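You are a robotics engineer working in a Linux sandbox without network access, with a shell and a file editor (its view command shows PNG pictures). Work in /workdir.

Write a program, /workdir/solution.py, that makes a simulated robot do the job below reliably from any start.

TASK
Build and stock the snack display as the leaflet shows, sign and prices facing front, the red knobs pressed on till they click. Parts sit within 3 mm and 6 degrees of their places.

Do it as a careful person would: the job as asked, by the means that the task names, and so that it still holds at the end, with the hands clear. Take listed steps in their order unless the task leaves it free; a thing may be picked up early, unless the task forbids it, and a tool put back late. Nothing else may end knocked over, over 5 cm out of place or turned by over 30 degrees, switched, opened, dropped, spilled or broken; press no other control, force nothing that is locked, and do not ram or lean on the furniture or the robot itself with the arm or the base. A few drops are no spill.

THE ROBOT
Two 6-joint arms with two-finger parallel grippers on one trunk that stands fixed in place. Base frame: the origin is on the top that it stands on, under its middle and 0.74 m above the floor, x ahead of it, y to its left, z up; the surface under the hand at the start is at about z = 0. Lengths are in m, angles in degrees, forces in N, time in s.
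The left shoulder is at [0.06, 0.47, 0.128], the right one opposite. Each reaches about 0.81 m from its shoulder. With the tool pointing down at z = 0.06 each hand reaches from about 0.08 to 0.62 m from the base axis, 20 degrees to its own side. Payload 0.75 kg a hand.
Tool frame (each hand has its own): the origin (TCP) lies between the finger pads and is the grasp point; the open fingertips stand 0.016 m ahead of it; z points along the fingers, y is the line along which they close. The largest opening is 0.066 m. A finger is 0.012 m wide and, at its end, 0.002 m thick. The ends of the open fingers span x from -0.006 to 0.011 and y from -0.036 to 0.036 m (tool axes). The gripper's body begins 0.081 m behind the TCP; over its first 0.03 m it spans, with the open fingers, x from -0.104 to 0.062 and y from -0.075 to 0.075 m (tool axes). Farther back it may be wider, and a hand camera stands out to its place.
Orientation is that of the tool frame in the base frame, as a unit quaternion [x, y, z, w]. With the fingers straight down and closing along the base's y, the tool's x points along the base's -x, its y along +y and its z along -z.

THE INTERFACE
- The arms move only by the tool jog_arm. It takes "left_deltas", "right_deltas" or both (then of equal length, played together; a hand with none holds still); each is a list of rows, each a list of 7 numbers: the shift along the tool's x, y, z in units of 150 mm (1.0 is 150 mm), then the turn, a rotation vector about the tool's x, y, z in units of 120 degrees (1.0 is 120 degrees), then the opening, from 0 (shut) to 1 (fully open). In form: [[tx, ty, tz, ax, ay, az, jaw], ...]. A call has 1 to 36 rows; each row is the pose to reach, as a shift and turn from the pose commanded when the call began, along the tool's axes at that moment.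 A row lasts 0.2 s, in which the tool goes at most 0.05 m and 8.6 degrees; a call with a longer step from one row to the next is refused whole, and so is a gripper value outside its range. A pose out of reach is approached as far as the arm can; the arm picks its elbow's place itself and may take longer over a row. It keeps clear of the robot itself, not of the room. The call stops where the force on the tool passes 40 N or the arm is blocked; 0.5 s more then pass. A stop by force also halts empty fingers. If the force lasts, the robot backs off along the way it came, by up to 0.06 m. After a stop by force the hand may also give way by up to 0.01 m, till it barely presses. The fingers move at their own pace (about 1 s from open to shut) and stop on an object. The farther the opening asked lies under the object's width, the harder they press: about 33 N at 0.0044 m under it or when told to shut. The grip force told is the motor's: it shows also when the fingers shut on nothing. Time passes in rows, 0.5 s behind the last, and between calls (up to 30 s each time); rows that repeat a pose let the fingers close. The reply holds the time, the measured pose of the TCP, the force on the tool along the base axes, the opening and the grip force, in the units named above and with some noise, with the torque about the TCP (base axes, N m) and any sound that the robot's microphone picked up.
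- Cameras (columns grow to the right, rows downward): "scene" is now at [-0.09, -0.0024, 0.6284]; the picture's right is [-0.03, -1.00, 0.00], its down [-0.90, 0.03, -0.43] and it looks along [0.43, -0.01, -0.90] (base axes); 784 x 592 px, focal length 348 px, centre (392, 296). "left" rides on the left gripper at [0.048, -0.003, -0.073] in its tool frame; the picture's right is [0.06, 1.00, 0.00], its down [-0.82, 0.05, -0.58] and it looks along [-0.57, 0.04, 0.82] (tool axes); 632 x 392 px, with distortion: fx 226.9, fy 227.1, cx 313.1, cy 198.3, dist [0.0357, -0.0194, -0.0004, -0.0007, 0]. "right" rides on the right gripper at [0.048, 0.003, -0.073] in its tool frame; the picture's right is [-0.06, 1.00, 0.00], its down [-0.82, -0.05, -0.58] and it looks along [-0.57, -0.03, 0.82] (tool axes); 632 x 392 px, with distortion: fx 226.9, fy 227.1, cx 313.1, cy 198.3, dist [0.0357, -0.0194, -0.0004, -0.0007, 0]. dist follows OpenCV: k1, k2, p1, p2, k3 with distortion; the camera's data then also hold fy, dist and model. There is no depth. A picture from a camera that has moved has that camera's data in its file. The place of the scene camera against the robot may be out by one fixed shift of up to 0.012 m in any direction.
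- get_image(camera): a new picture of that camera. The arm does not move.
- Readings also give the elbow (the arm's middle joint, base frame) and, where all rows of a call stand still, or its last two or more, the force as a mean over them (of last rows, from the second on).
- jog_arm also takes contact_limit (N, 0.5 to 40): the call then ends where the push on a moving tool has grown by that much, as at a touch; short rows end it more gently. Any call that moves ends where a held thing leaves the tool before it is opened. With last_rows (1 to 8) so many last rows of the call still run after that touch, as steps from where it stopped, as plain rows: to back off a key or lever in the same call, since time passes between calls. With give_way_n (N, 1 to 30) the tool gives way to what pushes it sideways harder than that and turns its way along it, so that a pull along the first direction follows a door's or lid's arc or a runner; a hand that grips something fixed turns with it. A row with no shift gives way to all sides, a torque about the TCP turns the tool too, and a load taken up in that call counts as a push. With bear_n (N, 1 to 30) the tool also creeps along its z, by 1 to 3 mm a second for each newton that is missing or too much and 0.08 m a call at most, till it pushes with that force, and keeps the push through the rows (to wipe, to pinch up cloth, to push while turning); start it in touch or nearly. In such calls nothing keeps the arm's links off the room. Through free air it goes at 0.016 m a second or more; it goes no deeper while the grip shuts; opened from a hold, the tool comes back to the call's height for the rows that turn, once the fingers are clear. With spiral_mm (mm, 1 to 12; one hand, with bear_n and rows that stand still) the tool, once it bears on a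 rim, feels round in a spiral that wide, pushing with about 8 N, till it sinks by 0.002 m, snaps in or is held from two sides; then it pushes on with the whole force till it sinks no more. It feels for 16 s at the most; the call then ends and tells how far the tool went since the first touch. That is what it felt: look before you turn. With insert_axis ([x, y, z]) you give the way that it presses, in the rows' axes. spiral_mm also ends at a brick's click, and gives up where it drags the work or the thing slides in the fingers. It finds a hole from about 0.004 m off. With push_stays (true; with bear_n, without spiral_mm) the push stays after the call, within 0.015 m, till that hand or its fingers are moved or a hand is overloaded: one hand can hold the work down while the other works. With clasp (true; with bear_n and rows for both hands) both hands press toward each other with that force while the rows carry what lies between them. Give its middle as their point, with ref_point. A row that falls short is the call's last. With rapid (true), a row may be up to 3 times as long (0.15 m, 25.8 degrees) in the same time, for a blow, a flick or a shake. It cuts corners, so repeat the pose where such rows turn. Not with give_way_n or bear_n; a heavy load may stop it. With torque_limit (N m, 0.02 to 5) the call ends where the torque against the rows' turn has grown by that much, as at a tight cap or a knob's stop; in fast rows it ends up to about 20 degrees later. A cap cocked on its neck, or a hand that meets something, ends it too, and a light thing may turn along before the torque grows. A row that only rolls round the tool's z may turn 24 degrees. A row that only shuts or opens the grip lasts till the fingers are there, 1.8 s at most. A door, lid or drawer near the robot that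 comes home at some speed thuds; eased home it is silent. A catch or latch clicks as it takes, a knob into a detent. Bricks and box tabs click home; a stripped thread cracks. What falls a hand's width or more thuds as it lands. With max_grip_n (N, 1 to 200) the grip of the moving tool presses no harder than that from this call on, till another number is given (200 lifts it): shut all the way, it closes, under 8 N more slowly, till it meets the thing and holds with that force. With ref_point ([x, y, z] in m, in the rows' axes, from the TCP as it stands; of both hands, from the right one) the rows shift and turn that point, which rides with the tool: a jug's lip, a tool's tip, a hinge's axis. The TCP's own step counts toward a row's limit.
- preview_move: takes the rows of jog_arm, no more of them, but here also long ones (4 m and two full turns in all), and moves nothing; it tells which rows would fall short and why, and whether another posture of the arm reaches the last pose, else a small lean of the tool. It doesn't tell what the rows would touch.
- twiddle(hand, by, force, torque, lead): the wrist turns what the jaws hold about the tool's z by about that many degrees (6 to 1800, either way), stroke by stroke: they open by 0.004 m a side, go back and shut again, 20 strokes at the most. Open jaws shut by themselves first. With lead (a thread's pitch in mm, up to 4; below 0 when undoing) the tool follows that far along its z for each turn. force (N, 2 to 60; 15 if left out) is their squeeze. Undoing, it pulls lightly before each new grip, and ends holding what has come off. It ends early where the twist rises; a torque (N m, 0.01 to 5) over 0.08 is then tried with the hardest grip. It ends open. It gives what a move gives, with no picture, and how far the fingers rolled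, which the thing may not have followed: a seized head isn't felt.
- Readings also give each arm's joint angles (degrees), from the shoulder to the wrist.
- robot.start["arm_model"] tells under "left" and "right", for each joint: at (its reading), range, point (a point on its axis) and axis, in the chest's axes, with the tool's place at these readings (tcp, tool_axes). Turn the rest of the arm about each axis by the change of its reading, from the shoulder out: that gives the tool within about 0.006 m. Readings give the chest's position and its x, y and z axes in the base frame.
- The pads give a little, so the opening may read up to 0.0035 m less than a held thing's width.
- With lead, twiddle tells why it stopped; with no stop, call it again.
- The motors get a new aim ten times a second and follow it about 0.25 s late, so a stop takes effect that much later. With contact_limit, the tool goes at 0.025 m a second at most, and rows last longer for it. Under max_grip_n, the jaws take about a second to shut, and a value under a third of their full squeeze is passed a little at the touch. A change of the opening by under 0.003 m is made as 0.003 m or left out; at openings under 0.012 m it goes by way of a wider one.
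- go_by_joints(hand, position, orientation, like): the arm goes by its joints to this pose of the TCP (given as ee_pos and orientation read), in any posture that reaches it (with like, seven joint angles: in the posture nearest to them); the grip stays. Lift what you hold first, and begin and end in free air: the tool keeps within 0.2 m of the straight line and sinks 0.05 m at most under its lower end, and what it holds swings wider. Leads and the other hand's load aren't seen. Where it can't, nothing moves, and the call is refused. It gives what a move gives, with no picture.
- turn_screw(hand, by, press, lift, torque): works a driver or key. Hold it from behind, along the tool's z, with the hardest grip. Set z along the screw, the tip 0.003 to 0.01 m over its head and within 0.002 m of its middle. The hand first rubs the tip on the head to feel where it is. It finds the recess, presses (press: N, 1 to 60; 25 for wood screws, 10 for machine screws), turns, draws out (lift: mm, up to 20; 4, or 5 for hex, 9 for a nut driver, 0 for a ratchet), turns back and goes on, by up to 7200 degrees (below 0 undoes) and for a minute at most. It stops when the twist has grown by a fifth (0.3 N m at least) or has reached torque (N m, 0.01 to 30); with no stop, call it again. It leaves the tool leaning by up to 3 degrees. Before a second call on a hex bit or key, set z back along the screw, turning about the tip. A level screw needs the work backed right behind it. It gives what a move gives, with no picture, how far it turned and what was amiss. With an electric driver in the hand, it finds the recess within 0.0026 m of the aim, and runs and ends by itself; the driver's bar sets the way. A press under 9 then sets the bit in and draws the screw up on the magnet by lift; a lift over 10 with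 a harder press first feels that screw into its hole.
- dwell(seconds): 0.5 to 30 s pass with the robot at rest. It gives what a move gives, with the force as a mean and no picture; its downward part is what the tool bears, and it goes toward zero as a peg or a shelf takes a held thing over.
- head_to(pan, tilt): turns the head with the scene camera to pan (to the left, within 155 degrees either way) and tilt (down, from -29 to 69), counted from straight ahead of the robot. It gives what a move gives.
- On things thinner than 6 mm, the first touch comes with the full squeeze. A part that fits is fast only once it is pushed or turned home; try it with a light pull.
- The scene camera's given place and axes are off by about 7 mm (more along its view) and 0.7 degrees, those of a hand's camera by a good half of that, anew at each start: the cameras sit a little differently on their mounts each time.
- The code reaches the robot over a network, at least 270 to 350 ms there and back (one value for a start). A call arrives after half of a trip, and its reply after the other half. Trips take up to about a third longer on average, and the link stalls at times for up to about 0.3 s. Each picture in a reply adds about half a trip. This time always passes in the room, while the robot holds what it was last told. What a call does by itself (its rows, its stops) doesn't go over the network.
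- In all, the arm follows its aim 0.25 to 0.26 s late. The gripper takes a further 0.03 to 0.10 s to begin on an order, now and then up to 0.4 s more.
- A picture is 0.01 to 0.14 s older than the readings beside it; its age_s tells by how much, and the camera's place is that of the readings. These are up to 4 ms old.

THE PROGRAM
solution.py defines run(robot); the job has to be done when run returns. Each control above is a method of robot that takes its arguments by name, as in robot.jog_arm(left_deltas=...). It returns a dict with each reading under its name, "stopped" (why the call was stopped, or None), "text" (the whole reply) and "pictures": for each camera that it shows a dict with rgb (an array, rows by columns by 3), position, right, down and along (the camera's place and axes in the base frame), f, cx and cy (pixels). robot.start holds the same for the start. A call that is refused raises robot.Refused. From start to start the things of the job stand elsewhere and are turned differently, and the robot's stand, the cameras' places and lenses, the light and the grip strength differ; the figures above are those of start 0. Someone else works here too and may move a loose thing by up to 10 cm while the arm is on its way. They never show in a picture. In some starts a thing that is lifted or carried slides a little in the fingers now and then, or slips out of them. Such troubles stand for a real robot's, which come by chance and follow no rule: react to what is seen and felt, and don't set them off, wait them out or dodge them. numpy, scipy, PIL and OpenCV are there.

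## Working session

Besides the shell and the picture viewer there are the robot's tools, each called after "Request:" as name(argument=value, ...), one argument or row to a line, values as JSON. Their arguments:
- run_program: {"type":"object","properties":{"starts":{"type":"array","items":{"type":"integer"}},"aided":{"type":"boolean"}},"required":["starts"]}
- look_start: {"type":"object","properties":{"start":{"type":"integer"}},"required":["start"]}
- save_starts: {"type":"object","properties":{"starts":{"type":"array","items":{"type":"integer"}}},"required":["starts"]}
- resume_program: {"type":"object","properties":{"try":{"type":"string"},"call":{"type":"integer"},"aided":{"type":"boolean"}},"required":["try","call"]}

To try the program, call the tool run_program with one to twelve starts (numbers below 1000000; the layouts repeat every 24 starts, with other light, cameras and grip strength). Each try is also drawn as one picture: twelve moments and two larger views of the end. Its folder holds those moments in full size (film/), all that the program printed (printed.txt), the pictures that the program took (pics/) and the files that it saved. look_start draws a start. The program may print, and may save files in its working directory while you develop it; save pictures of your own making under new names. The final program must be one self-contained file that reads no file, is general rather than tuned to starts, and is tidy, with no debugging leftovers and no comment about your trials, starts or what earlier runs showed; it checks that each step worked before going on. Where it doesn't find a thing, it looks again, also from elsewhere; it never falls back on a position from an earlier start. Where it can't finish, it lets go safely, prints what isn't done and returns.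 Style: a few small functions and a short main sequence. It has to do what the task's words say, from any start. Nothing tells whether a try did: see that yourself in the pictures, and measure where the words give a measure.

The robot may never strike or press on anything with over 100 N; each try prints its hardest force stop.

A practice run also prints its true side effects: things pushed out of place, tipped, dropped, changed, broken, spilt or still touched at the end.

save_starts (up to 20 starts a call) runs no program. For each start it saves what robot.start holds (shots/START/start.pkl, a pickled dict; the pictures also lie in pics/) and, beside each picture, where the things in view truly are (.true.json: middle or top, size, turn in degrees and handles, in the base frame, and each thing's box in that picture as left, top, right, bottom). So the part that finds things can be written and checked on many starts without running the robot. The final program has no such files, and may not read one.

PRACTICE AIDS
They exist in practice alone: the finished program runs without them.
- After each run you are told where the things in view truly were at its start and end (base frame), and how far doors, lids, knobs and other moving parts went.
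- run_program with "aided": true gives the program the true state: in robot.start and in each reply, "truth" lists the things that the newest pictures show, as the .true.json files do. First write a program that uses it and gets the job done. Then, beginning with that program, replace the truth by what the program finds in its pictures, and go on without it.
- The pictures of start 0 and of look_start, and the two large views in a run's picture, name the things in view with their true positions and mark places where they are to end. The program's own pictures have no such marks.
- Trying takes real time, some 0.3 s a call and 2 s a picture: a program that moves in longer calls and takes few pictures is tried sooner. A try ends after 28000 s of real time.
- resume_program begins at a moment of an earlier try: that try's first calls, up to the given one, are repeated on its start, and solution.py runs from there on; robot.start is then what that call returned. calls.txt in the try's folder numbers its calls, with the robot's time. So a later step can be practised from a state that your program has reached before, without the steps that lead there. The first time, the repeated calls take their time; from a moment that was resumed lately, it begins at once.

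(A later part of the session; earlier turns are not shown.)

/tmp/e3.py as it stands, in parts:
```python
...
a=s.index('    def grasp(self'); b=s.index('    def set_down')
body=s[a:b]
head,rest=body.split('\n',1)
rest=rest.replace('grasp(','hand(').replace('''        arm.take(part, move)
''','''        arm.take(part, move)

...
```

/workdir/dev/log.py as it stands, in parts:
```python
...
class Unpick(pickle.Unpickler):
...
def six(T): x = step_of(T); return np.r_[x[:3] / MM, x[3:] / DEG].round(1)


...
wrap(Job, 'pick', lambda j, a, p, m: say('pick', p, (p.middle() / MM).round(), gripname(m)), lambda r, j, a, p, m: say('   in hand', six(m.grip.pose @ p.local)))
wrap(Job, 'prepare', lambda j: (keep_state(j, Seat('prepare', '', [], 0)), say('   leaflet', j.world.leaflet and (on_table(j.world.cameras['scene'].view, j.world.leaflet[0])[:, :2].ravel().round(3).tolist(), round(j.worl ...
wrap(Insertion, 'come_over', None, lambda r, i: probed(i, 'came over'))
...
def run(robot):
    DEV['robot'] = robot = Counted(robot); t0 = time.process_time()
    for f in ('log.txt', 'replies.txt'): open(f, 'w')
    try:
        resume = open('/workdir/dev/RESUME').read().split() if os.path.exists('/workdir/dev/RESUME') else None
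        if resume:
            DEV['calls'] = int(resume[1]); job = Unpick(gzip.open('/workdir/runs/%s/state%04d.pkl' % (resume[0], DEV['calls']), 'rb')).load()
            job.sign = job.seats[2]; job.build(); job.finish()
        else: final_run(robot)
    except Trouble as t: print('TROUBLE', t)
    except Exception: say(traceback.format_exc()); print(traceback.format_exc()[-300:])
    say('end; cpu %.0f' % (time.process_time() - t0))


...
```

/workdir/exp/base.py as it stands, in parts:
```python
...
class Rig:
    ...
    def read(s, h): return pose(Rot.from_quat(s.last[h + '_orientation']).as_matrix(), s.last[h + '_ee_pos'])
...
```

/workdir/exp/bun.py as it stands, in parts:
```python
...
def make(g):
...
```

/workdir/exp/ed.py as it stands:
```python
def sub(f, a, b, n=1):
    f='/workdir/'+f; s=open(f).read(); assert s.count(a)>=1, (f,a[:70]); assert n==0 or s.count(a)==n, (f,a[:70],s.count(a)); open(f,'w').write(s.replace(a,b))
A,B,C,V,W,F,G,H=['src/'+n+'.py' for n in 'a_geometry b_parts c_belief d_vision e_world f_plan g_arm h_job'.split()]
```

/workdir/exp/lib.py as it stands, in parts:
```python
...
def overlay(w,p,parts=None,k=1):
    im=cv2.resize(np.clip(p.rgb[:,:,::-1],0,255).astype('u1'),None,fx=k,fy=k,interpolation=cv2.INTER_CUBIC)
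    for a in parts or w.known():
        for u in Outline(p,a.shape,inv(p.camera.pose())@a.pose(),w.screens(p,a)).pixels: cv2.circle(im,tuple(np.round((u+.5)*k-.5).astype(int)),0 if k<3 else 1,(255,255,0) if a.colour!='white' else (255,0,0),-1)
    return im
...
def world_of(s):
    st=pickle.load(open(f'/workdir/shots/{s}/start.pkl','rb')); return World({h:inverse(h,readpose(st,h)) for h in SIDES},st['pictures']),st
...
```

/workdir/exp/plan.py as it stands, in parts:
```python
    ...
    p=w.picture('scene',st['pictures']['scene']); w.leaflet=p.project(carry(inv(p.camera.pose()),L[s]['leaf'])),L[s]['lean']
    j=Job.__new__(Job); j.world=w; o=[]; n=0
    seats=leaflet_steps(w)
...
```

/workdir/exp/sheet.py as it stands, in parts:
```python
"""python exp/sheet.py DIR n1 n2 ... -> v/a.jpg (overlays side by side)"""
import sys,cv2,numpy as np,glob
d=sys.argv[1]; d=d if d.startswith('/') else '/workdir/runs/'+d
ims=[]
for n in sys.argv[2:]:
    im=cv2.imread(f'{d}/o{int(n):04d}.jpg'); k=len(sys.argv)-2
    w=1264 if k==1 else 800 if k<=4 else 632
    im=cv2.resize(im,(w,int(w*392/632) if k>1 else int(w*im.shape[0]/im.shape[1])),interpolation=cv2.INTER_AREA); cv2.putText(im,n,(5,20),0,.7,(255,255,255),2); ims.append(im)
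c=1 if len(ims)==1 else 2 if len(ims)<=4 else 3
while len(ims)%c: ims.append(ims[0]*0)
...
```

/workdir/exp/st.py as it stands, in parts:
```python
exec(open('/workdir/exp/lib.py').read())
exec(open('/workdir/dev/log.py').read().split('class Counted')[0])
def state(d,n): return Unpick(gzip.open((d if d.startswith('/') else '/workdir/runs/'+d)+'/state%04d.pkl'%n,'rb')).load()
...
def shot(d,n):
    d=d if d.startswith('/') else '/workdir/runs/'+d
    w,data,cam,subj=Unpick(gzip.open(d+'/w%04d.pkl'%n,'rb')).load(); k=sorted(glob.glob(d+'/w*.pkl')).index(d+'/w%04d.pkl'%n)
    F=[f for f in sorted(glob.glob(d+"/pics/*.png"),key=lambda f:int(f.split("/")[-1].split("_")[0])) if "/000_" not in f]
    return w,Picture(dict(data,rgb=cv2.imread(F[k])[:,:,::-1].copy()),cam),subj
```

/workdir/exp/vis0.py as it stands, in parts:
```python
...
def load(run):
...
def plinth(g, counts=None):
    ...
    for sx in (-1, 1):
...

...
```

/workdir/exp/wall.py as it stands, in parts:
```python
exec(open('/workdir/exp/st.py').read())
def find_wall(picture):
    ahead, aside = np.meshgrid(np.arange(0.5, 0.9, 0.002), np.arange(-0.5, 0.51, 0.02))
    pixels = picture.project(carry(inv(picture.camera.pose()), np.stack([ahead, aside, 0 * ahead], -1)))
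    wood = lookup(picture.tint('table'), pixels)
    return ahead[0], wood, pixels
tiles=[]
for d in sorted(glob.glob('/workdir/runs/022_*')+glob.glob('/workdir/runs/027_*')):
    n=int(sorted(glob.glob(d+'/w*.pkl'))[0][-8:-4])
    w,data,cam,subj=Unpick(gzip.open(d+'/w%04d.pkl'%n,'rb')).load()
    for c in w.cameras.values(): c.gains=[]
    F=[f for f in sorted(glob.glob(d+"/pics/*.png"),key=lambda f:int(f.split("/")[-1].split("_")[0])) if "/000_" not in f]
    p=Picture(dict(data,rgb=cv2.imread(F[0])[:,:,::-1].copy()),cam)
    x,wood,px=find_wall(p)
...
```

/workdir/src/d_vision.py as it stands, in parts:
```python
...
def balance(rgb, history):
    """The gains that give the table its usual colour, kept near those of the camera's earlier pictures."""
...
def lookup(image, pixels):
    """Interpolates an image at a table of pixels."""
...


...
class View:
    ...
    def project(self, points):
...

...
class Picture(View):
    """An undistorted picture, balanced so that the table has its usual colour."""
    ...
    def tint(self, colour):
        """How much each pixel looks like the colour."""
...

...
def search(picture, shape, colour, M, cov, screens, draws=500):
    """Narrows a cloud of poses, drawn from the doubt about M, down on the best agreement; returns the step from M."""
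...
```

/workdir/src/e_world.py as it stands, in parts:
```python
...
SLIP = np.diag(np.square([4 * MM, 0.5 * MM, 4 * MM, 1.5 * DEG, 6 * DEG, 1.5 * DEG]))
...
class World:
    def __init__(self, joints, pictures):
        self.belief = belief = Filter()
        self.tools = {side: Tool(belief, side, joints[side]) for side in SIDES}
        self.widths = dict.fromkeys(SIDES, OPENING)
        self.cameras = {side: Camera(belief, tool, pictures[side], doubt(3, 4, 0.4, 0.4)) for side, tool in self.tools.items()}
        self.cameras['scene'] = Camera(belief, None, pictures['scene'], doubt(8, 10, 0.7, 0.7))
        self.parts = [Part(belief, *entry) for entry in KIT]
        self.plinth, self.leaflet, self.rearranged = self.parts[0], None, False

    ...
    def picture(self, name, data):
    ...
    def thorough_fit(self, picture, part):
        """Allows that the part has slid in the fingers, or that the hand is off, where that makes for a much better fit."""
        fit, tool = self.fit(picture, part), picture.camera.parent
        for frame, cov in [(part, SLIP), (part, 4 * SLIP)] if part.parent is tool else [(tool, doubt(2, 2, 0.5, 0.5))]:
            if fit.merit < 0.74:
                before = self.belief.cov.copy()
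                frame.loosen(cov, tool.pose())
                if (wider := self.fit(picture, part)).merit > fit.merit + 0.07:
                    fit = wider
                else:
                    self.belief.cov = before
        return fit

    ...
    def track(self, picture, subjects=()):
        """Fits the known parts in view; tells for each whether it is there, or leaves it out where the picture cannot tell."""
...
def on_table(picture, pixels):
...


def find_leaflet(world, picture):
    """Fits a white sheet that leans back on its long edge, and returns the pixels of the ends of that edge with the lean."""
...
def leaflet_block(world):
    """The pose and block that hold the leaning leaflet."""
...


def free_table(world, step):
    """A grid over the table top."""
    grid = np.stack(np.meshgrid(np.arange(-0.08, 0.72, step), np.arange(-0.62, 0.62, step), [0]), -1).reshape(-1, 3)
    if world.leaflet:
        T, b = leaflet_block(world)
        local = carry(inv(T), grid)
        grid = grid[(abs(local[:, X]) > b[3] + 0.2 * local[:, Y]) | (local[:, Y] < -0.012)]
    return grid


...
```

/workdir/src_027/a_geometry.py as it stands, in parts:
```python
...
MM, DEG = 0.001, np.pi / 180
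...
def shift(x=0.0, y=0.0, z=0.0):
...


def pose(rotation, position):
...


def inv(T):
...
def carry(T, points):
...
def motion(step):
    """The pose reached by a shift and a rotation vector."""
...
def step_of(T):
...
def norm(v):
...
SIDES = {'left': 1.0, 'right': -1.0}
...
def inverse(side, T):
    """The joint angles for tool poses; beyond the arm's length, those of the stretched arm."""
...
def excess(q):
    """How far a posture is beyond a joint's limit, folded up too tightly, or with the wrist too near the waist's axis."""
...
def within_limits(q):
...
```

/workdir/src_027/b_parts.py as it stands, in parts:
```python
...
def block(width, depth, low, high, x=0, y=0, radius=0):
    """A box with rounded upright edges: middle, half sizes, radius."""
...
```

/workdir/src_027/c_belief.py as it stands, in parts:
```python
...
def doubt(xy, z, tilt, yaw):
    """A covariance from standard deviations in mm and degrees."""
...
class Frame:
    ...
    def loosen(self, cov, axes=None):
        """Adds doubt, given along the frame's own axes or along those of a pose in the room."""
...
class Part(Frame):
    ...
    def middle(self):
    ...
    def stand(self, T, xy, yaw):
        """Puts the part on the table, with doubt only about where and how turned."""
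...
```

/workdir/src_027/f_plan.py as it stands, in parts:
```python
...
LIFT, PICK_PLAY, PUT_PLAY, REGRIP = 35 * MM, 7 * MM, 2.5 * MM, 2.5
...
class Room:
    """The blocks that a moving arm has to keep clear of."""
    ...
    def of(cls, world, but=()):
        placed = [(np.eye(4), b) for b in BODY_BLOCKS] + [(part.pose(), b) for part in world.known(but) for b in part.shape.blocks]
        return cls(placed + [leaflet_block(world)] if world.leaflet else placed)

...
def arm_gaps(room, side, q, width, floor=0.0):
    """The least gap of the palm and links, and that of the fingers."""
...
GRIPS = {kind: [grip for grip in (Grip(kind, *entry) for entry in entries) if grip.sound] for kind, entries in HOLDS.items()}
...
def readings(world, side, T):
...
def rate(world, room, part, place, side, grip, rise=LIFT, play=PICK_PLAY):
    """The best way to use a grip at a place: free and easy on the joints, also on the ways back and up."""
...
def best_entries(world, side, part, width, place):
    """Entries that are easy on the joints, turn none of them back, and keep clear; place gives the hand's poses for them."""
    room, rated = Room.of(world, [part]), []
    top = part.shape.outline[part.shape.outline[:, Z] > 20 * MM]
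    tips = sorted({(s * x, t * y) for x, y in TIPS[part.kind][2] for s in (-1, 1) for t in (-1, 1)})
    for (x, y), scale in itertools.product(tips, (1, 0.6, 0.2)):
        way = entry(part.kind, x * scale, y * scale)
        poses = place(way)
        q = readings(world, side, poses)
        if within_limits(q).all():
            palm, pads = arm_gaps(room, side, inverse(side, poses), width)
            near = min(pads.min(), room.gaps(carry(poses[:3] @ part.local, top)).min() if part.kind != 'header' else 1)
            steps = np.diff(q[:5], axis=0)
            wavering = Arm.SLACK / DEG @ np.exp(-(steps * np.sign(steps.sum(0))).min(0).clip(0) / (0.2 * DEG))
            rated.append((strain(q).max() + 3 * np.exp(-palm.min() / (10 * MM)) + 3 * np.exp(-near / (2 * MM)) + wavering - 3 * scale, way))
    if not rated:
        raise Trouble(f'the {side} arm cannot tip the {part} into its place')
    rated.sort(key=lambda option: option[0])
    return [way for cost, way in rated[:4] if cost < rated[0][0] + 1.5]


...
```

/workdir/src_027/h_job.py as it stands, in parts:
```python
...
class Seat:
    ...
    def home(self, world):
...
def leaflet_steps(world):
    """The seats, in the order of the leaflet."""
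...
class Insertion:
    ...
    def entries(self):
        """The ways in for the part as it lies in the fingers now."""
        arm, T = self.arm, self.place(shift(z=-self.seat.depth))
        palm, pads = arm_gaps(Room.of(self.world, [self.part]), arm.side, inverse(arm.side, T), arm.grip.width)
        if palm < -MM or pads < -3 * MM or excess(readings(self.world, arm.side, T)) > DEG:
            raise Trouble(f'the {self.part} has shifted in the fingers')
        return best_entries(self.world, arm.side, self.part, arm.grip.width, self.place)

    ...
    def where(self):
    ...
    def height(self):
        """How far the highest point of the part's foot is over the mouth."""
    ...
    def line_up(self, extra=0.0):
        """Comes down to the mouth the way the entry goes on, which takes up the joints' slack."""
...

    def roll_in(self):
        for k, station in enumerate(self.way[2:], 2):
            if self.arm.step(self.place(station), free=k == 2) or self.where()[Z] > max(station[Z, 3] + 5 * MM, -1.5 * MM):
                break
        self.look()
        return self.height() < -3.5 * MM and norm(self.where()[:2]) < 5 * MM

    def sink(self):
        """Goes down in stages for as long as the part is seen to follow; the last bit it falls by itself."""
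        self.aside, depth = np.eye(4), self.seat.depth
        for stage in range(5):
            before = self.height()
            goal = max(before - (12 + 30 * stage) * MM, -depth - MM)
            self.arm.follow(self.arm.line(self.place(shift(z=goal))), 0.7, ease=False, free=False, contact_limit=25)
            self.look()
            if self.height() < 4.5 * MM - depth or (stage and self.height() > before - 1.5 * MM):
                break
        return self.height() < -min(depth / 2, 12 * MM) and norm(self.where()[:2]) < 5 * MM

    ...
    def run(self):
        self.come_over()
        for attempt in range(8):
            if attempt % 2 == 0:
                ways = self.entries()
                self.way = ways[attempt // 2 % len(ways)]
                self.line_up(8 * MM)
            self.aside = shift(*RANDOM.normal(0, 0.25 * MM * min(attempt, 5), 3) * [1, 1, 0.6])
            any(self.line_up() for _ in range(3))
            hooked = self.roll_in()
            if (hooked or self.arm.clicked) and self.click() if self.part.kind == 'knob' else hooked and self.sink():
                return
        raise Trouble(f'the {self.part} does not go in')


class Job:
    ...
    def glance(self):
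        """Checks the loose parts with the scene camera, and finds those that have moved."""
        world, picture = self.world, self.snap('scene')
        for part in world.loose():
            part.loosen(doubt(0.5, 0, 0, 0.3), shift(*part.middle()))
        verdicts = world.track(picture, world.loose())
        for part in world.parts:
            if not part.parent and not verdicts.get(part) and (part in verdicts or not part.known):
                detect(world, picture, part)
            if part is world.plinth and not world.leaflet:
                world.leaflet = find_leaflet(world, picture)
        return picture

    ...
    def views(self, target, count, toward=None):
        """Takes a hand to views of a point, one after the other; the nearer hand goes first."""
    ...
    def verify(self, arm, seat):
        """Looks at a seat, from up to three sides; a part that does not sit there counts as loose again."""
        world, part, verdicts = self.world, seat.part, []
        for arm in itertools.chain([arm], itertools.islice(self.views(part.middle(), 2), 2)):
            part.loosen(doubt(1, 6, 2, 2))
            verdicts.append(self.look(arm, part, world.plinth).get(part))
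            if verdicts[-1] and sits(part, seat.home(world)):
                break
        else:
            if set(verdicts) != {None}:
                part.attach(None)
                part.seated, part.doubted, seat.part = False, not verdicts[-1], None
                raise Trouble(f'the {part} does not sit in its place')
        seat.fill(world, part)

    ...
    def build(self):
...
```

```bash
cd /workdir && export OMP_NUM_THREADS=1 && python exp/sheet.py 027_start50 621 628 730 733 && sed -n '/^ 730 .*leave/,$p' runs/027_start50/log.txt | cut -c1-170 | head -24
```

```text
 730 1510.5 leave; in hand [  0.1 -19.4  39.4 -51.5   0.1  -0. ]
 731 1514.8    grip 62.0 -> 62.0 0.0 tool moved [-1.  -1.2 -0.4]
 733 1517.0    look plinth:ok(e0.75 p0.00 s3 n166 d0.7/0.2) shelf:NO(e0.58 p0.00 s4 n547 d0.7/0.4) pink_bag:NO(e0.40 p0.01 s3 n97 d2.2/3.8)
 735 1524.8    look plinth:ok(e0.63 p0.00 s1 n118 d0.5/0.2) pink_bag:NO(e0.33 p0.57 s15 n90 d8.2/10.8)
 738 1533.9    look plinth:ok(e0.93 p0.00 s0 n265 d0.5/0.1) pink_bag:okW(e0.51 p0.41 s27 n98 d13.6/16.0)
 738 1533.9    sits [-6.8  5.9 -9.6 12.4  9.1 -1.3] False
 738 1533.9 TROUBLE in leave : the pink bag does not sit in its place
 738 1533.9 recover
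 738 1533.9 glance
 739 1533.9    look pink_bag:NO(e0.42 p0.50 s0 n46 d0.6/0.2)
 739 1533.9    detect pink bag 0 [199. -93.  59.] up [-0.2  0.2  1. ]
 740 1540.1 glance
 741 1540.1    look
 741 1540.1 ===== lower pink bag
 741 1540.1 glance
 742 1540.1    look pink_bag:NO(e0.40 p0.51 s0 n47 d0.4/0.1)
 742 1540.1    detect pink bag 0 [199. -93.  58.] up [-0.2  0.2  1. ]
 742 1540.1    sits [ 0.6 -0.3 -2.5  0.1  0.1  0.2] True
 742 1540.1 pick pink bag [199. -93.  58.] right w3@-2,87 lean-10 cost6.6
 743 1545.9    grip 17.3 -> 17.2 0.1 tool moved [-0.   0.1  0.1]
 746 1552.9    look pink_bag:NO(e0.27 p0.57 s20 n145 d4.2/0.8)
 746 1552.9 TROUBLE in pick : the pink bag is not where it was
 746 1552.9 recover
 746 1552.9 glance
```

View /workdir/v/a.jpg

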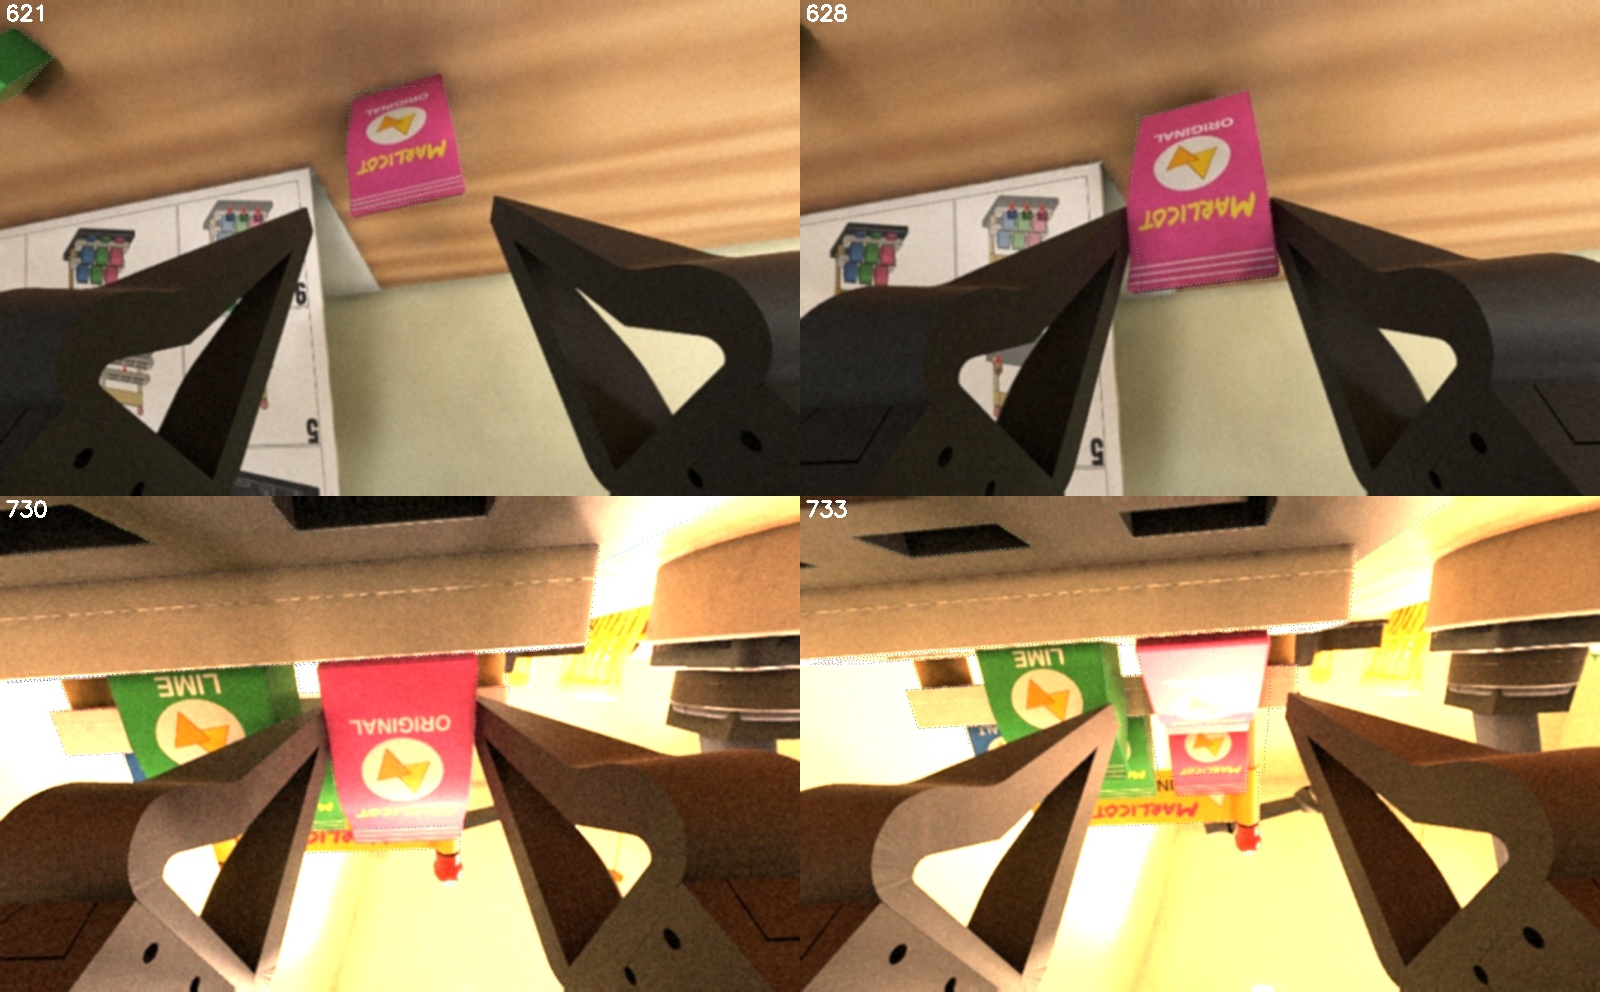

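```bash
cd /workdir && export OMP_NUM_THREADS=1 && python - <<'E'
exec(open('/workdir/exp/ed.py').read())
sub(W,'''        """Allows that the part has slid in the fingers, or that the hand is off, where that makes for a much better fit."""
        fit, tool = self.fit(picture, part), picture.camera.parent
        for frame, cov in [(part, SLIP), (part, 4 * SLIP)] if part.parent is tool else [(tool, doubt(2, 2, 0.5, 0.5))]:
            if fit.merit < 0.74:
                before = self.belief.cov.copy()
                frame.loosen(cov, tool.pose())
''','''        """Allows that the part has slid, in the fingers or on the table, or that the hand is off, where that makes for a much better fit."""
        fit, tool = self.fit(picture, part), picture.camera.parent
        if part.parent is tool:
            excuses = [(part, SLIP, tool.pose()), (part, 4 * SLIP, tool.pose())]
        else:
            excuses = [(tool, doubt(2, 2, 0.5, 0.5), tool.pose())]
            if not part.parent and part is not self.plinth and fit.shown > 0.5:
                excuses.append((part, doubt(5, 0, 0, 10), shift(*part.middle())))
        for frame, cov, axes in excuses:
            if fit.merit < 0.74:
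                before = self.belief.cov.copy()
                frame.loosen(cov, axes)
''')
sub(W,"self.plinth, self.leaflet, self.rearranged = self.parts[0], None, False","self.plinth, self.leaflet, self.wall, self.rearranged = self.parts[0], None, None, False")
sub(W,'''def free_table(world, step):''','''def find_wall(picture):
    """The pixel straight ahead where the table ends at the wall."""
    ahead, aside = np.meshgrid(np.arange(0.5, 0.9, 0.002), np.linspace(-0.5, 0.5, 51))
    pixels = picture.project(carry(inv(picture.camera.pose()), np.stack([ahead, aside, 0 * ahead], -1)))
    return pixels[len(pixels) // 2, np.cumsum(lookup(picture.tint('table'), pixels).mean(0) - 0.15).argmax()]


def wall_block(world):
    return shift(*on_table(world.cameras['scene'].view, world.wall[None])[0]), block(400, 2000, 0, 1000, x=195)


def free_table(world, step):''')
sub(F,'''        return cls(placed + [leaflet_block(world)] if world.leaflet else placed)''','''        return cls(placed + [make(world) for make, seen in ((leaflet_block, world.leaflet), (wall_block, world.wall)) if seen is not None])''')
sub(H,'''                world.leaflet = find_leaflet(world, picture)
''','''                world.leaflet, world.wall = find_leaflet(world, picture), find_wall(picture)
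''')
E
for f in runs/*/log.txt; do grep -H -B3 -A7 "slipped" $f | grep -i "slipped\|detect\|pick \|insert\|came over\|set down" | cut -c6-150; done | head -90
```

```text
020_start25/log.txt- 385  778.1 set down
020_start25/log.txt: 386  782.4 TROUBLE in must_follow : the shelf has slipped out of the fingers
020_start25/log.txt- 389  786.5    detect shelf True [403. 388.  12.] up [ 0. -0.  1.]
020_start25/log.txt: 402  815.1 TROUBLE in must_follow : the shelf has slipped out of the fingers
020_start25/log.txt- 405  819.4    detect shelf True [403. 387.  12.] up [ 0. -0.  1.]
020_start25/log.txt- 458  926.5 insert [ 0.  -1.2  5.2 13.5  0.   0. ]
020_start25/log.txt: 459  933.9 TROUBLE in must_follow : the shelf has slipped out of the fingers
020_start25/log.txt- 462  938.0    detect shelf False [376. 209. 276.] up [-0.4  0.   0.9]
020_start32/log.txt- 301  628.9 insert [ 0.  -1.2  4.6  2.7  0.   0. ]
020_start32/log.txt: 302  633.9 TROUBLE in must_follow : the shelf has slipped out of the fingers
020_start32/log.txt- 305  638.0    detect shelf True [275. 312.  12.] up [ 0. -0.  1.]
020_start32/log.txt: 496 1012.8 TROUBLE in must_follow : the blue bag has slipped out of the fingers
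020_start32/log.txt- 499 1016.6    detect blue bag False [363.  11.  95.] up [-0.1  0.3  0.9]
022_start40/log.txt- 124  285.4 set down
022_start40/log.txt: 125  289.6 TROUBLE in must_follow : the header has slipped out of the fingers
022_start40/log.txt- 128  293.9    detect header 0.82 [441. 210.  27.] up [-0. -0.  1.]
022_start40/log.txt- 697 1471.4 set down
022_start40/log.txt: 698 1477.9 TROUBLE in must_follow : the blue tag has slipped out of the fingers
022_start40/log.txt- 701 1482.4    detect blue tag 0.76 [ 321. -293.   16.] up [0. 0. 1.]
027_start49/log.txt- 216  445.5 insert [ 0.  -3.7  9.  24.   0.   0. ]
027_start49/log.txt: 217  451.1 TROUBLE in follow : the knob has slipped out of the fingers
027_start49/log.txt- 220  455.1    detect knob 0.71 [263. 445.  13.] up [-0.   1.   0.1]
027_start49/log.txt: 395  797.7 TROUBLE in follow : the shelf has slipped out of the fingers
027_start49/log.txt- 398  801.7    detect shelf 0.79 [369. 327.  12.] up [ 0. -0.  1.]
027_start55/log.txt- 431  941.0 insert [-4.5  4.5 11.6 16.5  7.5  0. ]
027_start55/log.txt: 432  949.4 TROUBLE in follow : the blue bag has slipped out of the fingers
027_start55/log.txt- 435  954.0    detect blue bag 0.72 [342. -96.  40.] up [-0.  0.  1.]
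027_start55/log.txt- 435  954.0    detect blue bag 0.75 [ 287. -138.   26.] up [-1.  0.  0.]
```

```bash
cd /workdir && export OMP_NUM_THREADS=1 && cat exp/lying.py; python - <<'E'
import re,glob,numpy as np
# tilt seen after sinks, by kind
from collections import defaultdict
D=defaultdict(list); R=defaultdict(list)
for d in sorted(glob.glob('/workdir/runs/022_*')+glob.glob('/workdir/runs/027_*')):
    kind=None
    for l in open(d+'/log.txt'):
        if m:=re.search(r' pick (.*?) \[',l): kind=m[1].split()[-1]
        if m:=re.search(r'probed (\[.*?\]) F.* sunk (\w+)',l): D[kind,m[2]].append(np.hypot(*eval(m[1])[3:5]))
        if m:=re.search(r'leave; in hand \[(.*?)\]',l): v=np.array(m[1].split(),float); R[kind].append((np.linalg.norm(v[3:]),np.linalg.norm(v[:3])))
for k in sorted(D): print(k,len(D[k]),np.percentile(D[k],[50,90,100]).round(1))
for k in sorted(R): print(k,len(R[k]),np.percentile(R[k],[50,90,98,100],axis=0).T.round(1).tolist())
E
```

```text
"""can fallen parts be taken and stood up?"""
exec(open('/workdir/exp/st.py').read())
w,st=world_of(0); w.plinth.stand(shift(.5,-.3),1,1); rng=np.random.default_rng(0)
for kind in sys.argv[1:] or list(RESTING)[1:]:
    a=next(a for a in w.parts if a.kind==kind)
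    for R in RESTING[kind][1:]:
        out=[]
        for k in range(10):
            a.stand(shift(rng.uniform(.15,.45),rng.uniform(-.1,.3))@spin(Z,k*36*DEG)@lay(a.shape,R),1,1)
            takes=sorted(ways_to_take(w,Room.of(w,[a]),a),key=lambda t:t.cost); takes=[t for t in takes if np.isfinite(t.cost)]
            try:
                m=plan_rest(w,a,takes[:14]); G=m.grip.pose; out.append('w%d/%d(%.0f)'%(m.grip.width/MM,np.arctan2(G[2,0],-G[2,2])/DEG,m.cost))
            except Trouble: out.append('-%d'%len(takes))
        print(kind,R[2,:3].round(1),*out,flush=True)
    a.known=False
('bag', 'False') 8 [ 5.5 17.8 28.1]
('bag', 'True') 139 [0.4 1.4 4.7]
('header', 'True') 24 [0.4 0.8 1. ]
('mast', 'False') 2 [0.5 0.7 0.7]
('mast', 'True') 48 [0.5 0.9 1.5]
('riser', 'False') 2 [1.1 1.1 1.1]
('riser', 'True') 48 [0.3 0.7 1.6]
('shelf', 'False') 1 [0.8 0.8 0.8]
('shelf', 'True') 48 [0.3 0.5 1. ]
('tag', 'False') 2 [1.  1.1 1.2]
('tag', 'True') 66 [0.5 0.9 1.9]
bag 139 [[1.0, 5.7, 21.6, 53.0], [2.6, 7.9, 22.6, 49.6]]
header 24 [[0.7, 2.9, 3.2, 3.3], [1.8, 3.5, 4.7, 5.6]]
knob 48 [[2.2, 6.7, 7.5, 8.1], [1.8, 3.8, 5.6, 7.9]]
mast 48 [[1.2, 3.0, 4.4, 7.6], [3.6, 7.8, 12.1, 24.8]]
riser 48 [[0.7, 2.2, 4.0, 13.9], [1.7, 3.0, 4.3, 4.5]]
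shelf 48 [[0.6, 1.9, 4.4, 4.7], [1.6, 5.2, 8.9, 9.2]]
tag 66 [[0.9, 2.7, 6.6, 7.0], [1.5, 2.7, 5.0, 10.2]]
```

```bash
cd /workdir && export OMP_NUM_THREADS=1 && python - <<'E'
exec(open('/workdir/exp/ed.py').read())
sub(H,'''        if palm < -MM or pads < -3 * MM or excess(readings(self.world, arm.side, T)) > DEG:
''','''        swung = np.any(abs(step_of(arm.grip.pose @ self.part.local)[3:]) > np.array([20, 20, 9]) * DEG)
        if swung or palm < -MM or pads < -3 * MM or excess(readings(self.world, arm.side, T)) > DEG:
''')
sub(H,'''    def roll_in(self):
''','''    def roll_in(self):
        """Tells whether the part has dipped into the mouth; a soft bag seems to do so a little even on the rim."""
''')
sub(H,"return self.height() < -3.5 * MM and norm","return self.height() < (-5.5 if self.part.kind == 'bag' else -3.5) * MM and norm")
sub(H,'''            if self.height() < 4.5 * MM - depth or (stage and self.height() > before - 1.5 * MM):
''','''            stuck = norm(self.where()[3:5]) > 8 * DEG or (stage and self.height() > before - 1.5 * MM)
            if stuck or self.height() < 4.5 * MM - depth:
''')
sub(H,'''            if attempt % 2 == 0:
                ways = self.entries()
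                self.way = ways[attempt // 2 % len(ways)]
                self.line_up(8 * MM)
''','''            ways = self.entries()
            self.way = ways[attempt // 2 % len(ways)]
            self.line_up(8 * MM)
''')
sub(F,'''        if within_limits(q).all():
            palm, pads = arm_gaps(room, side, inverse(side, poses), width)
''','''        palm, pads = arm_gaps(room, side, inverse(side, poses), width)
        if within_limits(q).all() and palm.min() > -MM:
''')
sub(H,'''        for arm in itertools.chain([arm], itertools.islice(self.views(part.middle(), 2), 2)):
            part.loosen(doubt(1, 6, 2, 2))
''','''        for leeway, arm in zip((1, 4, 7), itertools.chain([arm], self.views(part.middle(), 2))):
            part.loosen(doubt(leeway, 6, 2 * leeway, 1 + leeway))
''')
s=open('/workdir/dev/log.py').read()
s=s.replace("job.sign = job.seats[2]; job.build()","job.sign = job.seats[2]; [setattr(c, 'gains', getattr(c, 'gains', [])) for c in job.world.cameras.values()]; job.world.wall = getattr(job.world, 'wall', None); job.build()")
s=s.replace("round(j.world.leaflet[1] / DEG)))))","round(j.world.leaflet[1] / DEG)), 'wall', j.world.wall is not None and wall_block(j.world)[0][0, 3].round(3))))")
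open('/workdir/dev/log.py','w').write(s)
E
cat > exp/wide.py <<'E'
"""replays pre-grasp looks; shows where the loose-part excuse is taken"""
exec(open('/workdir/exp/st.py').read())
import sys,re
n_all=0
for run in sys.argv[1:]:
  for d in sorted(glob.glob('/workdir/runs/'+run+'*')):
    F=[f for f in sorted(glob.glob(d+"/pics/*.png"),key=lambda f:int(f.split("/")[-1].split("_")[0])) if "/000_" not in f]
    log={int(l.split()[0]):l for l in open(d+'/log.txt') if '  look' in l}; H={}
    for f,wf in zip(F,sorted(glob.glob(d+'/w*.pkl'))):
        n=int(wf[-8:-4]); name=f[:-4].split('_')[-1]; h=H.setdefault(name,[]); L=log.get(n,'')
        m=re.search(r'look (\S+):(ok|NO)W*\(e([\d.]+)',L)
        if name=='scene' or not m or m[1]=='plinth' or float(m[3])>.76:
            if len(h)<12: balance(cv2.resize(cv2.imread(f)[:,:,::-1].astype('f4'),None,fx=.25,fy=.25,interpolation=cv2.INTER_AREA),h)
            continue
        w,data,cam,subj=Unpick(gzip.open(wf,'rb')).load()
        if len(subj)!=1 or subj[0].parent: continue
        cam.gains=h; a=subj[0]; p=Picture(dict(data,rgb=cv2.imread(f)[:,:,::-1].copy()),cam); n_all+=1
        fits=[]; f0=World.fit
        def ff(self,p,a): fits.append(f0(self,p,a)); return fits[-1]
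        World.fit=ff; r=w.thorough_fit(p,a); World.fit=f0
        if len(fits)==3 and r is fits[2]: print(d[-11:],n,a,[round(x.edges,2) for x in fits],'s %.0f'%r.surprise,'n',r.count,six(motion(r.step)),'vs',six(motion(max(fits[:2],key=lambda x:x.merit).step)),flush=True)
print(n_all)
E
python exp/wide.py 027 > /tmp/w1.txt 2>&1 & python exp/wide.py 022 > /tmp/w2.txt 2>&1; wait; cat /tmp/w1.txt /tmp/w2.txt
```

```text
027_start49 225 knob [np.float64(0.7), np.float64(0.72), np.float64(0.72)] s 1 n 52 [-0.7  0.6 -3.9  0.  -5.7 -0.8] vs [-0.8  1.3 -3.8  0.5 -5.5 -1. ]
027_start50 621 pink bag [np.float64(0.34), np.float64(0.44), np.float64(0.9)] s 5 n 148 [ 1.6 -4.9 -1.7 -0.8 -0.1 13.1] vs [ 0.4 -6.2 -2.4 -0.8  0.4  1.2]
027_start56 30 pink tag [np.float64(0.39), np.float64(0.39), np.float64(0.87)] s 8 n 67 [ -1.4   5.8  -1.3  -0.   -0.1 -25.1] vs [-2.5  4.3  0.8  0.2  0.6  1.1]
027_start56 35 pink tag [np.float64(0.18), np.float64(0.15), np.float64(0.73)] s 9 n 62 [  1.4   7.8   0.    0.    0.1 -25.4] vs [ 0.9  2.1 -0.1  0.2 -0.1 -0.7]
027_start59 30 green tag [np.float64(0.29), np.float64(0.3), np.float64(0.8)] s 23 n 61 [-7.8  6.1 -0.5 -0.   0.2 45.4] vs [-4.2  0.1 -0.8  0.   0.4 -0.5]
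027_start59 35 green tag [np.float64(0.25), np.float64(0.22), np.float64(0.89)] s 26 n 64 [-6.8  8.4 -0.4 -0.   0.1 46.6] vs [-3.3 -0.2 -0.3 -0.   0.2  0.1]
188
022_start38 213 knob [np.float64(0.76), np.float64(0.77), np.float64(0.8)] s 2 n 50 [-1.7 -6.8 -0.6 -0.1  0.  -0. ] vs [ 0.2 -3.6 -2.9 -0.4  0.1 -0.2]
022_start47 559 green bag [np.float64(0.76), np.float64(0.8), np.float64(0.8)] s 1 n 153 [-1.9  1.4 -0.1  0.2  0.   0.5] vs [-1.9  2.2 -1.4  0.5  0.   0.2]
218
```

```bash
cd /workdir && export OMP_NUM_THREADS=1 && cat > exp/v50.py <<'E'
exec(open('/workdir/exp/st.py').read())
d='/workdir/runs/027_start50'
F=[f for f in sorted(glob.glob(d+"/pics/*.png"),key=lambda f:int(f.split("/")[-1].split("_")[0])) if "/000_" not in f]
W=sorted(glob.glob(d+'/w*.pkl')); h=[]
for f in [f for f in F if 'right' in f][:30]: balance(cv2.resize(cv2.imread(f)[:,:,::-1].astype('f4'),None,fx=.25,fy=.25,interpolation=cv2.INTER_AREA),h)
ims=[]
for n,lee in ((733,4),(735,4),(738,7),(746,7)):
    k=W.index(d+'/w%04d.pkl'%n)
    for rep in range(3):
        w,data,cam,subj=Unpick(gzip.open(W[k],'rb')).load(); cam.gains=list(h); a=subj[0]; T0=a.pose()
        p=Picture(dict(data,rgb=cv2.imread(F[k])[:,:,::-1].copy()),cam)
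        a.loosen(doubt(lee,6,2*lee,1+lee)); v=w.track(p,subj); print(n,v.get(a),(a.middle()/MM).round(),a.pose()[2,:3].round(2))
    ims.append(overlay(w,p,[a]))
cv2.imwrite('/workdir/v/a.jpg',np.vstack([np.hstack(ims[:2]),np.hstack(ims[2:])]))
E
python exp/v50.py
```

```text
733 0.7924107481855223 [203. -74.  67.] [-0.   -0.64  0.77]
733 0.912970826236198 [203. -70.  71.] [ 0.   -0.69  0.72]
733 0.4905364256687452 [202. -81.  58.] [ 0.01 -0.51  0.86]
735 0.5631695851687009 [193. -74.  43.] [-0.21 -0.32  0.93]
735 0.5599204787962433 [193. -74.  43.] [-0.21 -0.32  0.93]
735 0.5837616533685468 [200. -74.  63.] [-0.02 -0.58  0.82]
738 0.5725784182412635 [195. -93.  41.] [-0.19  0.22  0.96]
738 0.9214086423540563 [202. -72.  68.] [ 0.   -0.65  0.76]
738 0.5789603588874691 [197. -93.  52.] [-0.2   0.22  0.95]
746 False [199. -93.  58.] [-0.16  0.21  0.96]
746 False [199. -93.  58.] [-0.16  0.21  0.96]
746 False [199. -93.  58.] [-0.16  0.21  0.96]
```

View /workdir/v/a.jpg

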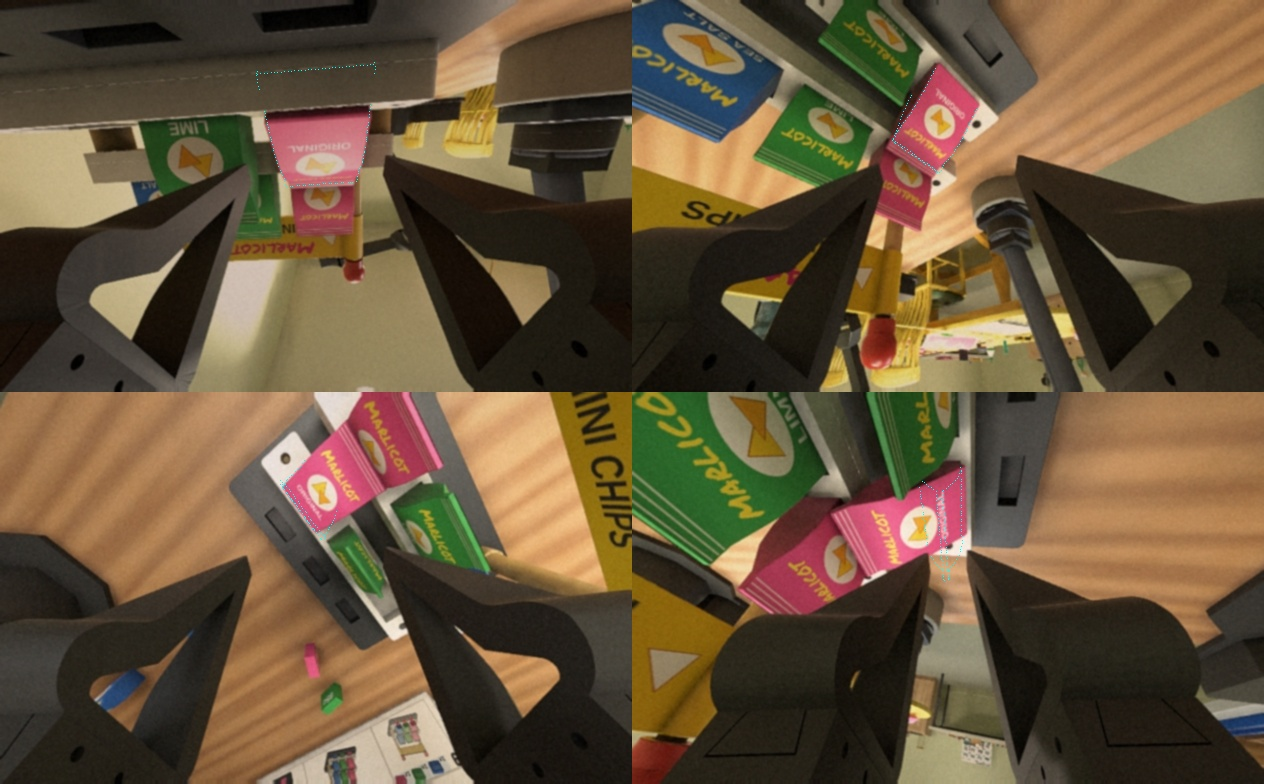

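```bash
cd /workdir && export OMP_NUM_THREADS=1 && sed -i "s/^    j=Job.__new__(Job)/    w.wall=p.project(carry(inv(p.camera.pose()),np.array([[L[s]['leaf'][:,0].mean()+.18,0,0]])))[0]\n    j=Job.__new__(Job)/" exp/plan.py && (python exp/plan.py 0 1 2 3 4 5 6 7 8 9 10 11 > /tmp/p1.txt 2>&1 & python exp/plan.py 12 13 14 15 16 17 18 19 20 21 22 23 > /tmp/p2.txt 2>&1; wait); cut -c1-260 /tmp/p1.txt /tmp/p2.txt
```

```text
Still running in the background as job /tmp/bash_jobs.1000/68fc0a0df952 (pid 12065).
```

```bash
cat /tmp/bash_jobs.1000/68fc0a0df952/stdout; cd /workdir; export OMP_NUM_THREADS=1; python exp/lying.py
```

```text
0 yaw -87 38s regrips 2 bag R3@-7,85/-40(8)
1 yaw -89 52s regrips 2 
2 yaw -4 138s regrips 5 STAGE shelf L13@33,27/30(6); STAGE riser R28@-1,33/-30(4); ris L28@1,33/20(56) L28@1,33/30(56) L28@1,33/30(56) L28@1,33/30(56)
3 yaw -100 59s regrips 5 
4 yaw 91 95s regrips 2 STAGE blue bag L52@0,49/-30(6); STAGE green tag L36@0,31/-40(8); bag R3@-6,86/-30(10); bag R3@-6,86/-30(8)
5 yaw -80 67s regrips 6 kno L27@3,26/20(7); kno !CLEAR riserL28@1,33/30(1) L27@-3,20/-60(10)
6 yaw -88 52s regrips 2 
7 yaw -178 62s regrips 7 
8 yaw 13 49s regrips 2 
9 yaw -91 45s regrips 4 
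10 yaw -93 47s regrips 2 
11 yaw -179 76s regrips 9 
12 yaw -19 52s regrips 2 
13 yaw 171 138s regrips 4 STAGE riser L28@-1,33/-30(4); STAGE header L6@-65,40/-30(6); STAGE pink bag R52@0,60/-40(6); STAGE pink bag L52@0,59/-50(6); bag R52@0,76/0(8)
14 yaw -96 61s regrips 4 
15 yaw 0 48s regrips 1 
16 yaw -89 52s regrips 3 
17 yaw -85 65s regrips 3 STAGE pink bag L26@-3,37/-40(5)
18 yaw -90 62s regrips 3 
19 yaw -90 50s regrips 2 
20 yaw 86 59s regrips 6 
21 yaw -92 75s regrips 6 STAGE blue bag L52@0,61/-20(5)
22 yaw 179 95s regrips 7 STAGE blue bag L52@0,72/-60(6)
23 yaw -90 60s regrips 4 
mast [ 0.  1. -0.] w18/80(2) w18/80(2) w18/80(3) w18/80(2) w18/80(2) w18/80(2) w18/80(2) w18/80(2) w18/80(2) w18/80(3)
header [0. 1. 0.] -0 -0 -0 -0 -0 -0 -0 -0 -0 -0
knob [0.  1.  0.1] w27/40(3) w27/40(3) w27/-40(3) w27/40(3) w27/40(4) w27/40(3) w27/40(3) -0 w27/-59(4) w27/-59(4)
riser [0. 1. 0.] w28/-59(2) w28/-59(2) w28/-59(2) w28/-50(2) w28/-50(2) w28/-59(2) w28/-59(6) w28/-59(3) w28/-59(3) w28/-59(2)
shelf [0. 1. 0.] w13/29(2) w27/29(3) w27/29(4) w13/29(2) w13/29(2) w13/29(2) -0 w27/29(3) -0 w13/29(2)
bag [0. 1. 0.] w52/-59(1) w52/-59(1) w52/-59(1) w52/-59(1) w52/-59(2) w52/-59(1) w52/-59(1) w52/-59(1) w52/-59(1) w52/-59(2)
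bag [-1.  0.  0.] w26/-50(1) w26/-50(1) w26/-50(1) w26/-50(1) -0 w26/-59(1) w26/-50(1) w26/49(5) w26/-59(2) -0
tag [0. 1. 0.] w36/-59(3) w36/-59(3) w36/-59(3) w36/-59(3) w36/-59(3) w36/-59(4) -0 -0 w36/-59(3) w36/-59(3)
tag [-1.  0.  0.] w14/-50(1) w14/40(1) w14/40(1) w14/-59(7) w14/-59(2) w14/-59(3) -0 w14/40(1) w14/-50(1) -0
```

```bash
cd /workdir; export OMP_NUM_THREADS=1; grep -h "riser\|leaflet" runs/022_start50/log.txt runs/027_start50/log.txt runs/020_start26/log.txt 2>/dev/null | grep "pick\|=====\|leaflet" | cut -c1-140; cat > exp/l2.py <<'E'
exec(open('/workdir/exp/st.py').read())
L=pickle.load(open('/workdir/exp/layouts.pkl','rb')); s=2
w,st=world_of(s)
for a,T in zip(w.parts,L[s]['poses']): a.stand(T,1,1)
p=w.picture('scene',st['pictures']['scene']); w.leaflet=p.project(carry(inv(p.camera.pose()),L[s]['leaf'])),L[s]['lean']
print(L[s]['leaf'],w.plinth.middle(),[(str(a),a.middle().round(2)) for a in w.parts if a.kind=='riser'])
seats=leaflet_steps(w)
for seat in seats[:5]:
    a=next(filter(seat.takes,w.parts)); a.local=seat.home(w); a.seated=True; seat.part=a
for wall in (None,.18,.22):
    w.wall=wall and p.project(carry(inv(p.camera.pose()),np.array([[L[s]['leaf'][:,0].mean()+wall,0,0]])))[0]
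    for seat in seats[5:7]:
        a=next(filter(seat.takes,w.parts)); room=Room.of(w,[a])
        u=sorted([rate(w,room,a,seat.home(w),side,g,22*MM,PUT_PLAY) for side in SIDES for g in GRIPS['riser']],key=lambda u:u.cost)[:5]
        print(wall,seat.name,seat.home(w)[:3,3].round(2),[(x.side[0],round(np.arctan2(x.grip.pose[2,0],-x.grip.pose[2,2])/DEG),round(x.cost,1)) for x in u])
E
python exp/l2.py
```

```text
  23   67.1    leaflet ([0.537, -0.137, 0.532, -0.563], 30)
 265  559.6 ===== left riser
 266  559.6 pick riser [387.  99.  27.] left w28@1,33 lean30 cost5.0 to [0.46 0.03]
 284  613.6 pick riser [460.  31.  27.] right w28@1,33 lean30 cost2.2
 330  692.0 ===== right riser
 332  701.3 pick riser [241. 207.  27.] left w28@-1,33 lean-30 cost4.8 to [0.44 0.03]
 351  745.4 pick riser [442.  31.  27.] right w28@1,33 lean30 cost1.9
  22   59.6    leaflet ([0.537, -0.139, 0.532, -0.566], 29)
[[ 0.53 -0.13  0.  ]
 [ 0.52 -0.55  0.  ]] [ 0.27 -0.06  0.02] [('riser', array([0.24, 0.21, 0.03])), ('riser', array([0.39, 0.1 , 0.03]))]
None left riser [ 0.16 -0.03  0.02] [('r', -50, np.float64(0.2)), ('r', 30, np.float64(0.2)), ('r', 40, np.float64(0.3)), ('r', 20, np.float64(0.6)), ('r', -60, np.float64(0.6))]
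None right riser [ 0.38 -0.04  0.02] [('r', 40, np.float64(0.1)), ('r', -50, np.float64(0.1)), ('r', 30, np.float64(0.2)), ('r', 50, np.float64(0.4)), ('r', -60, np.float64(0.4))]
0.18 left riser [ 0.16 -0.03  0.02] [('r', -50, np.float64(0.2)), ('r', 30, np.float64(0.2)), ('r', 40, np.float64(0.3)), ('r', 20, np.float64(0.6)), ('r', -60, np.float64(0.6))]
0.18 right riser [ 0.38 -0.04  0.02] [('r', 40, np.float64(0.1)), ('r', -50, np.float64(0.1)), ('r', 30, np.float64(0.2)), ('r', 50, np.float64(0.4)), ('r', -60, np.float64(0.4))]
0.22 left riser [ 0.16 -0.03  0.02] [('r', -50, np.float64(0.2)), ('r', 30, np.float64(0.2)), ('r', 40, np.float64(0.3)), ('r', 20, np.float64(0.6)), ('r', -60, np.float64(0.6))]
0.22 right riser [ 0.38 -0.04  0.02] [('r', 40, np.float64(0.1)), ('r', -50, np.float64(0.1)), ('r', 30, np.float64(0.2)), ('r', 50, np.float64(0.4)), ('r', -60, np.float64(0.4))]
```

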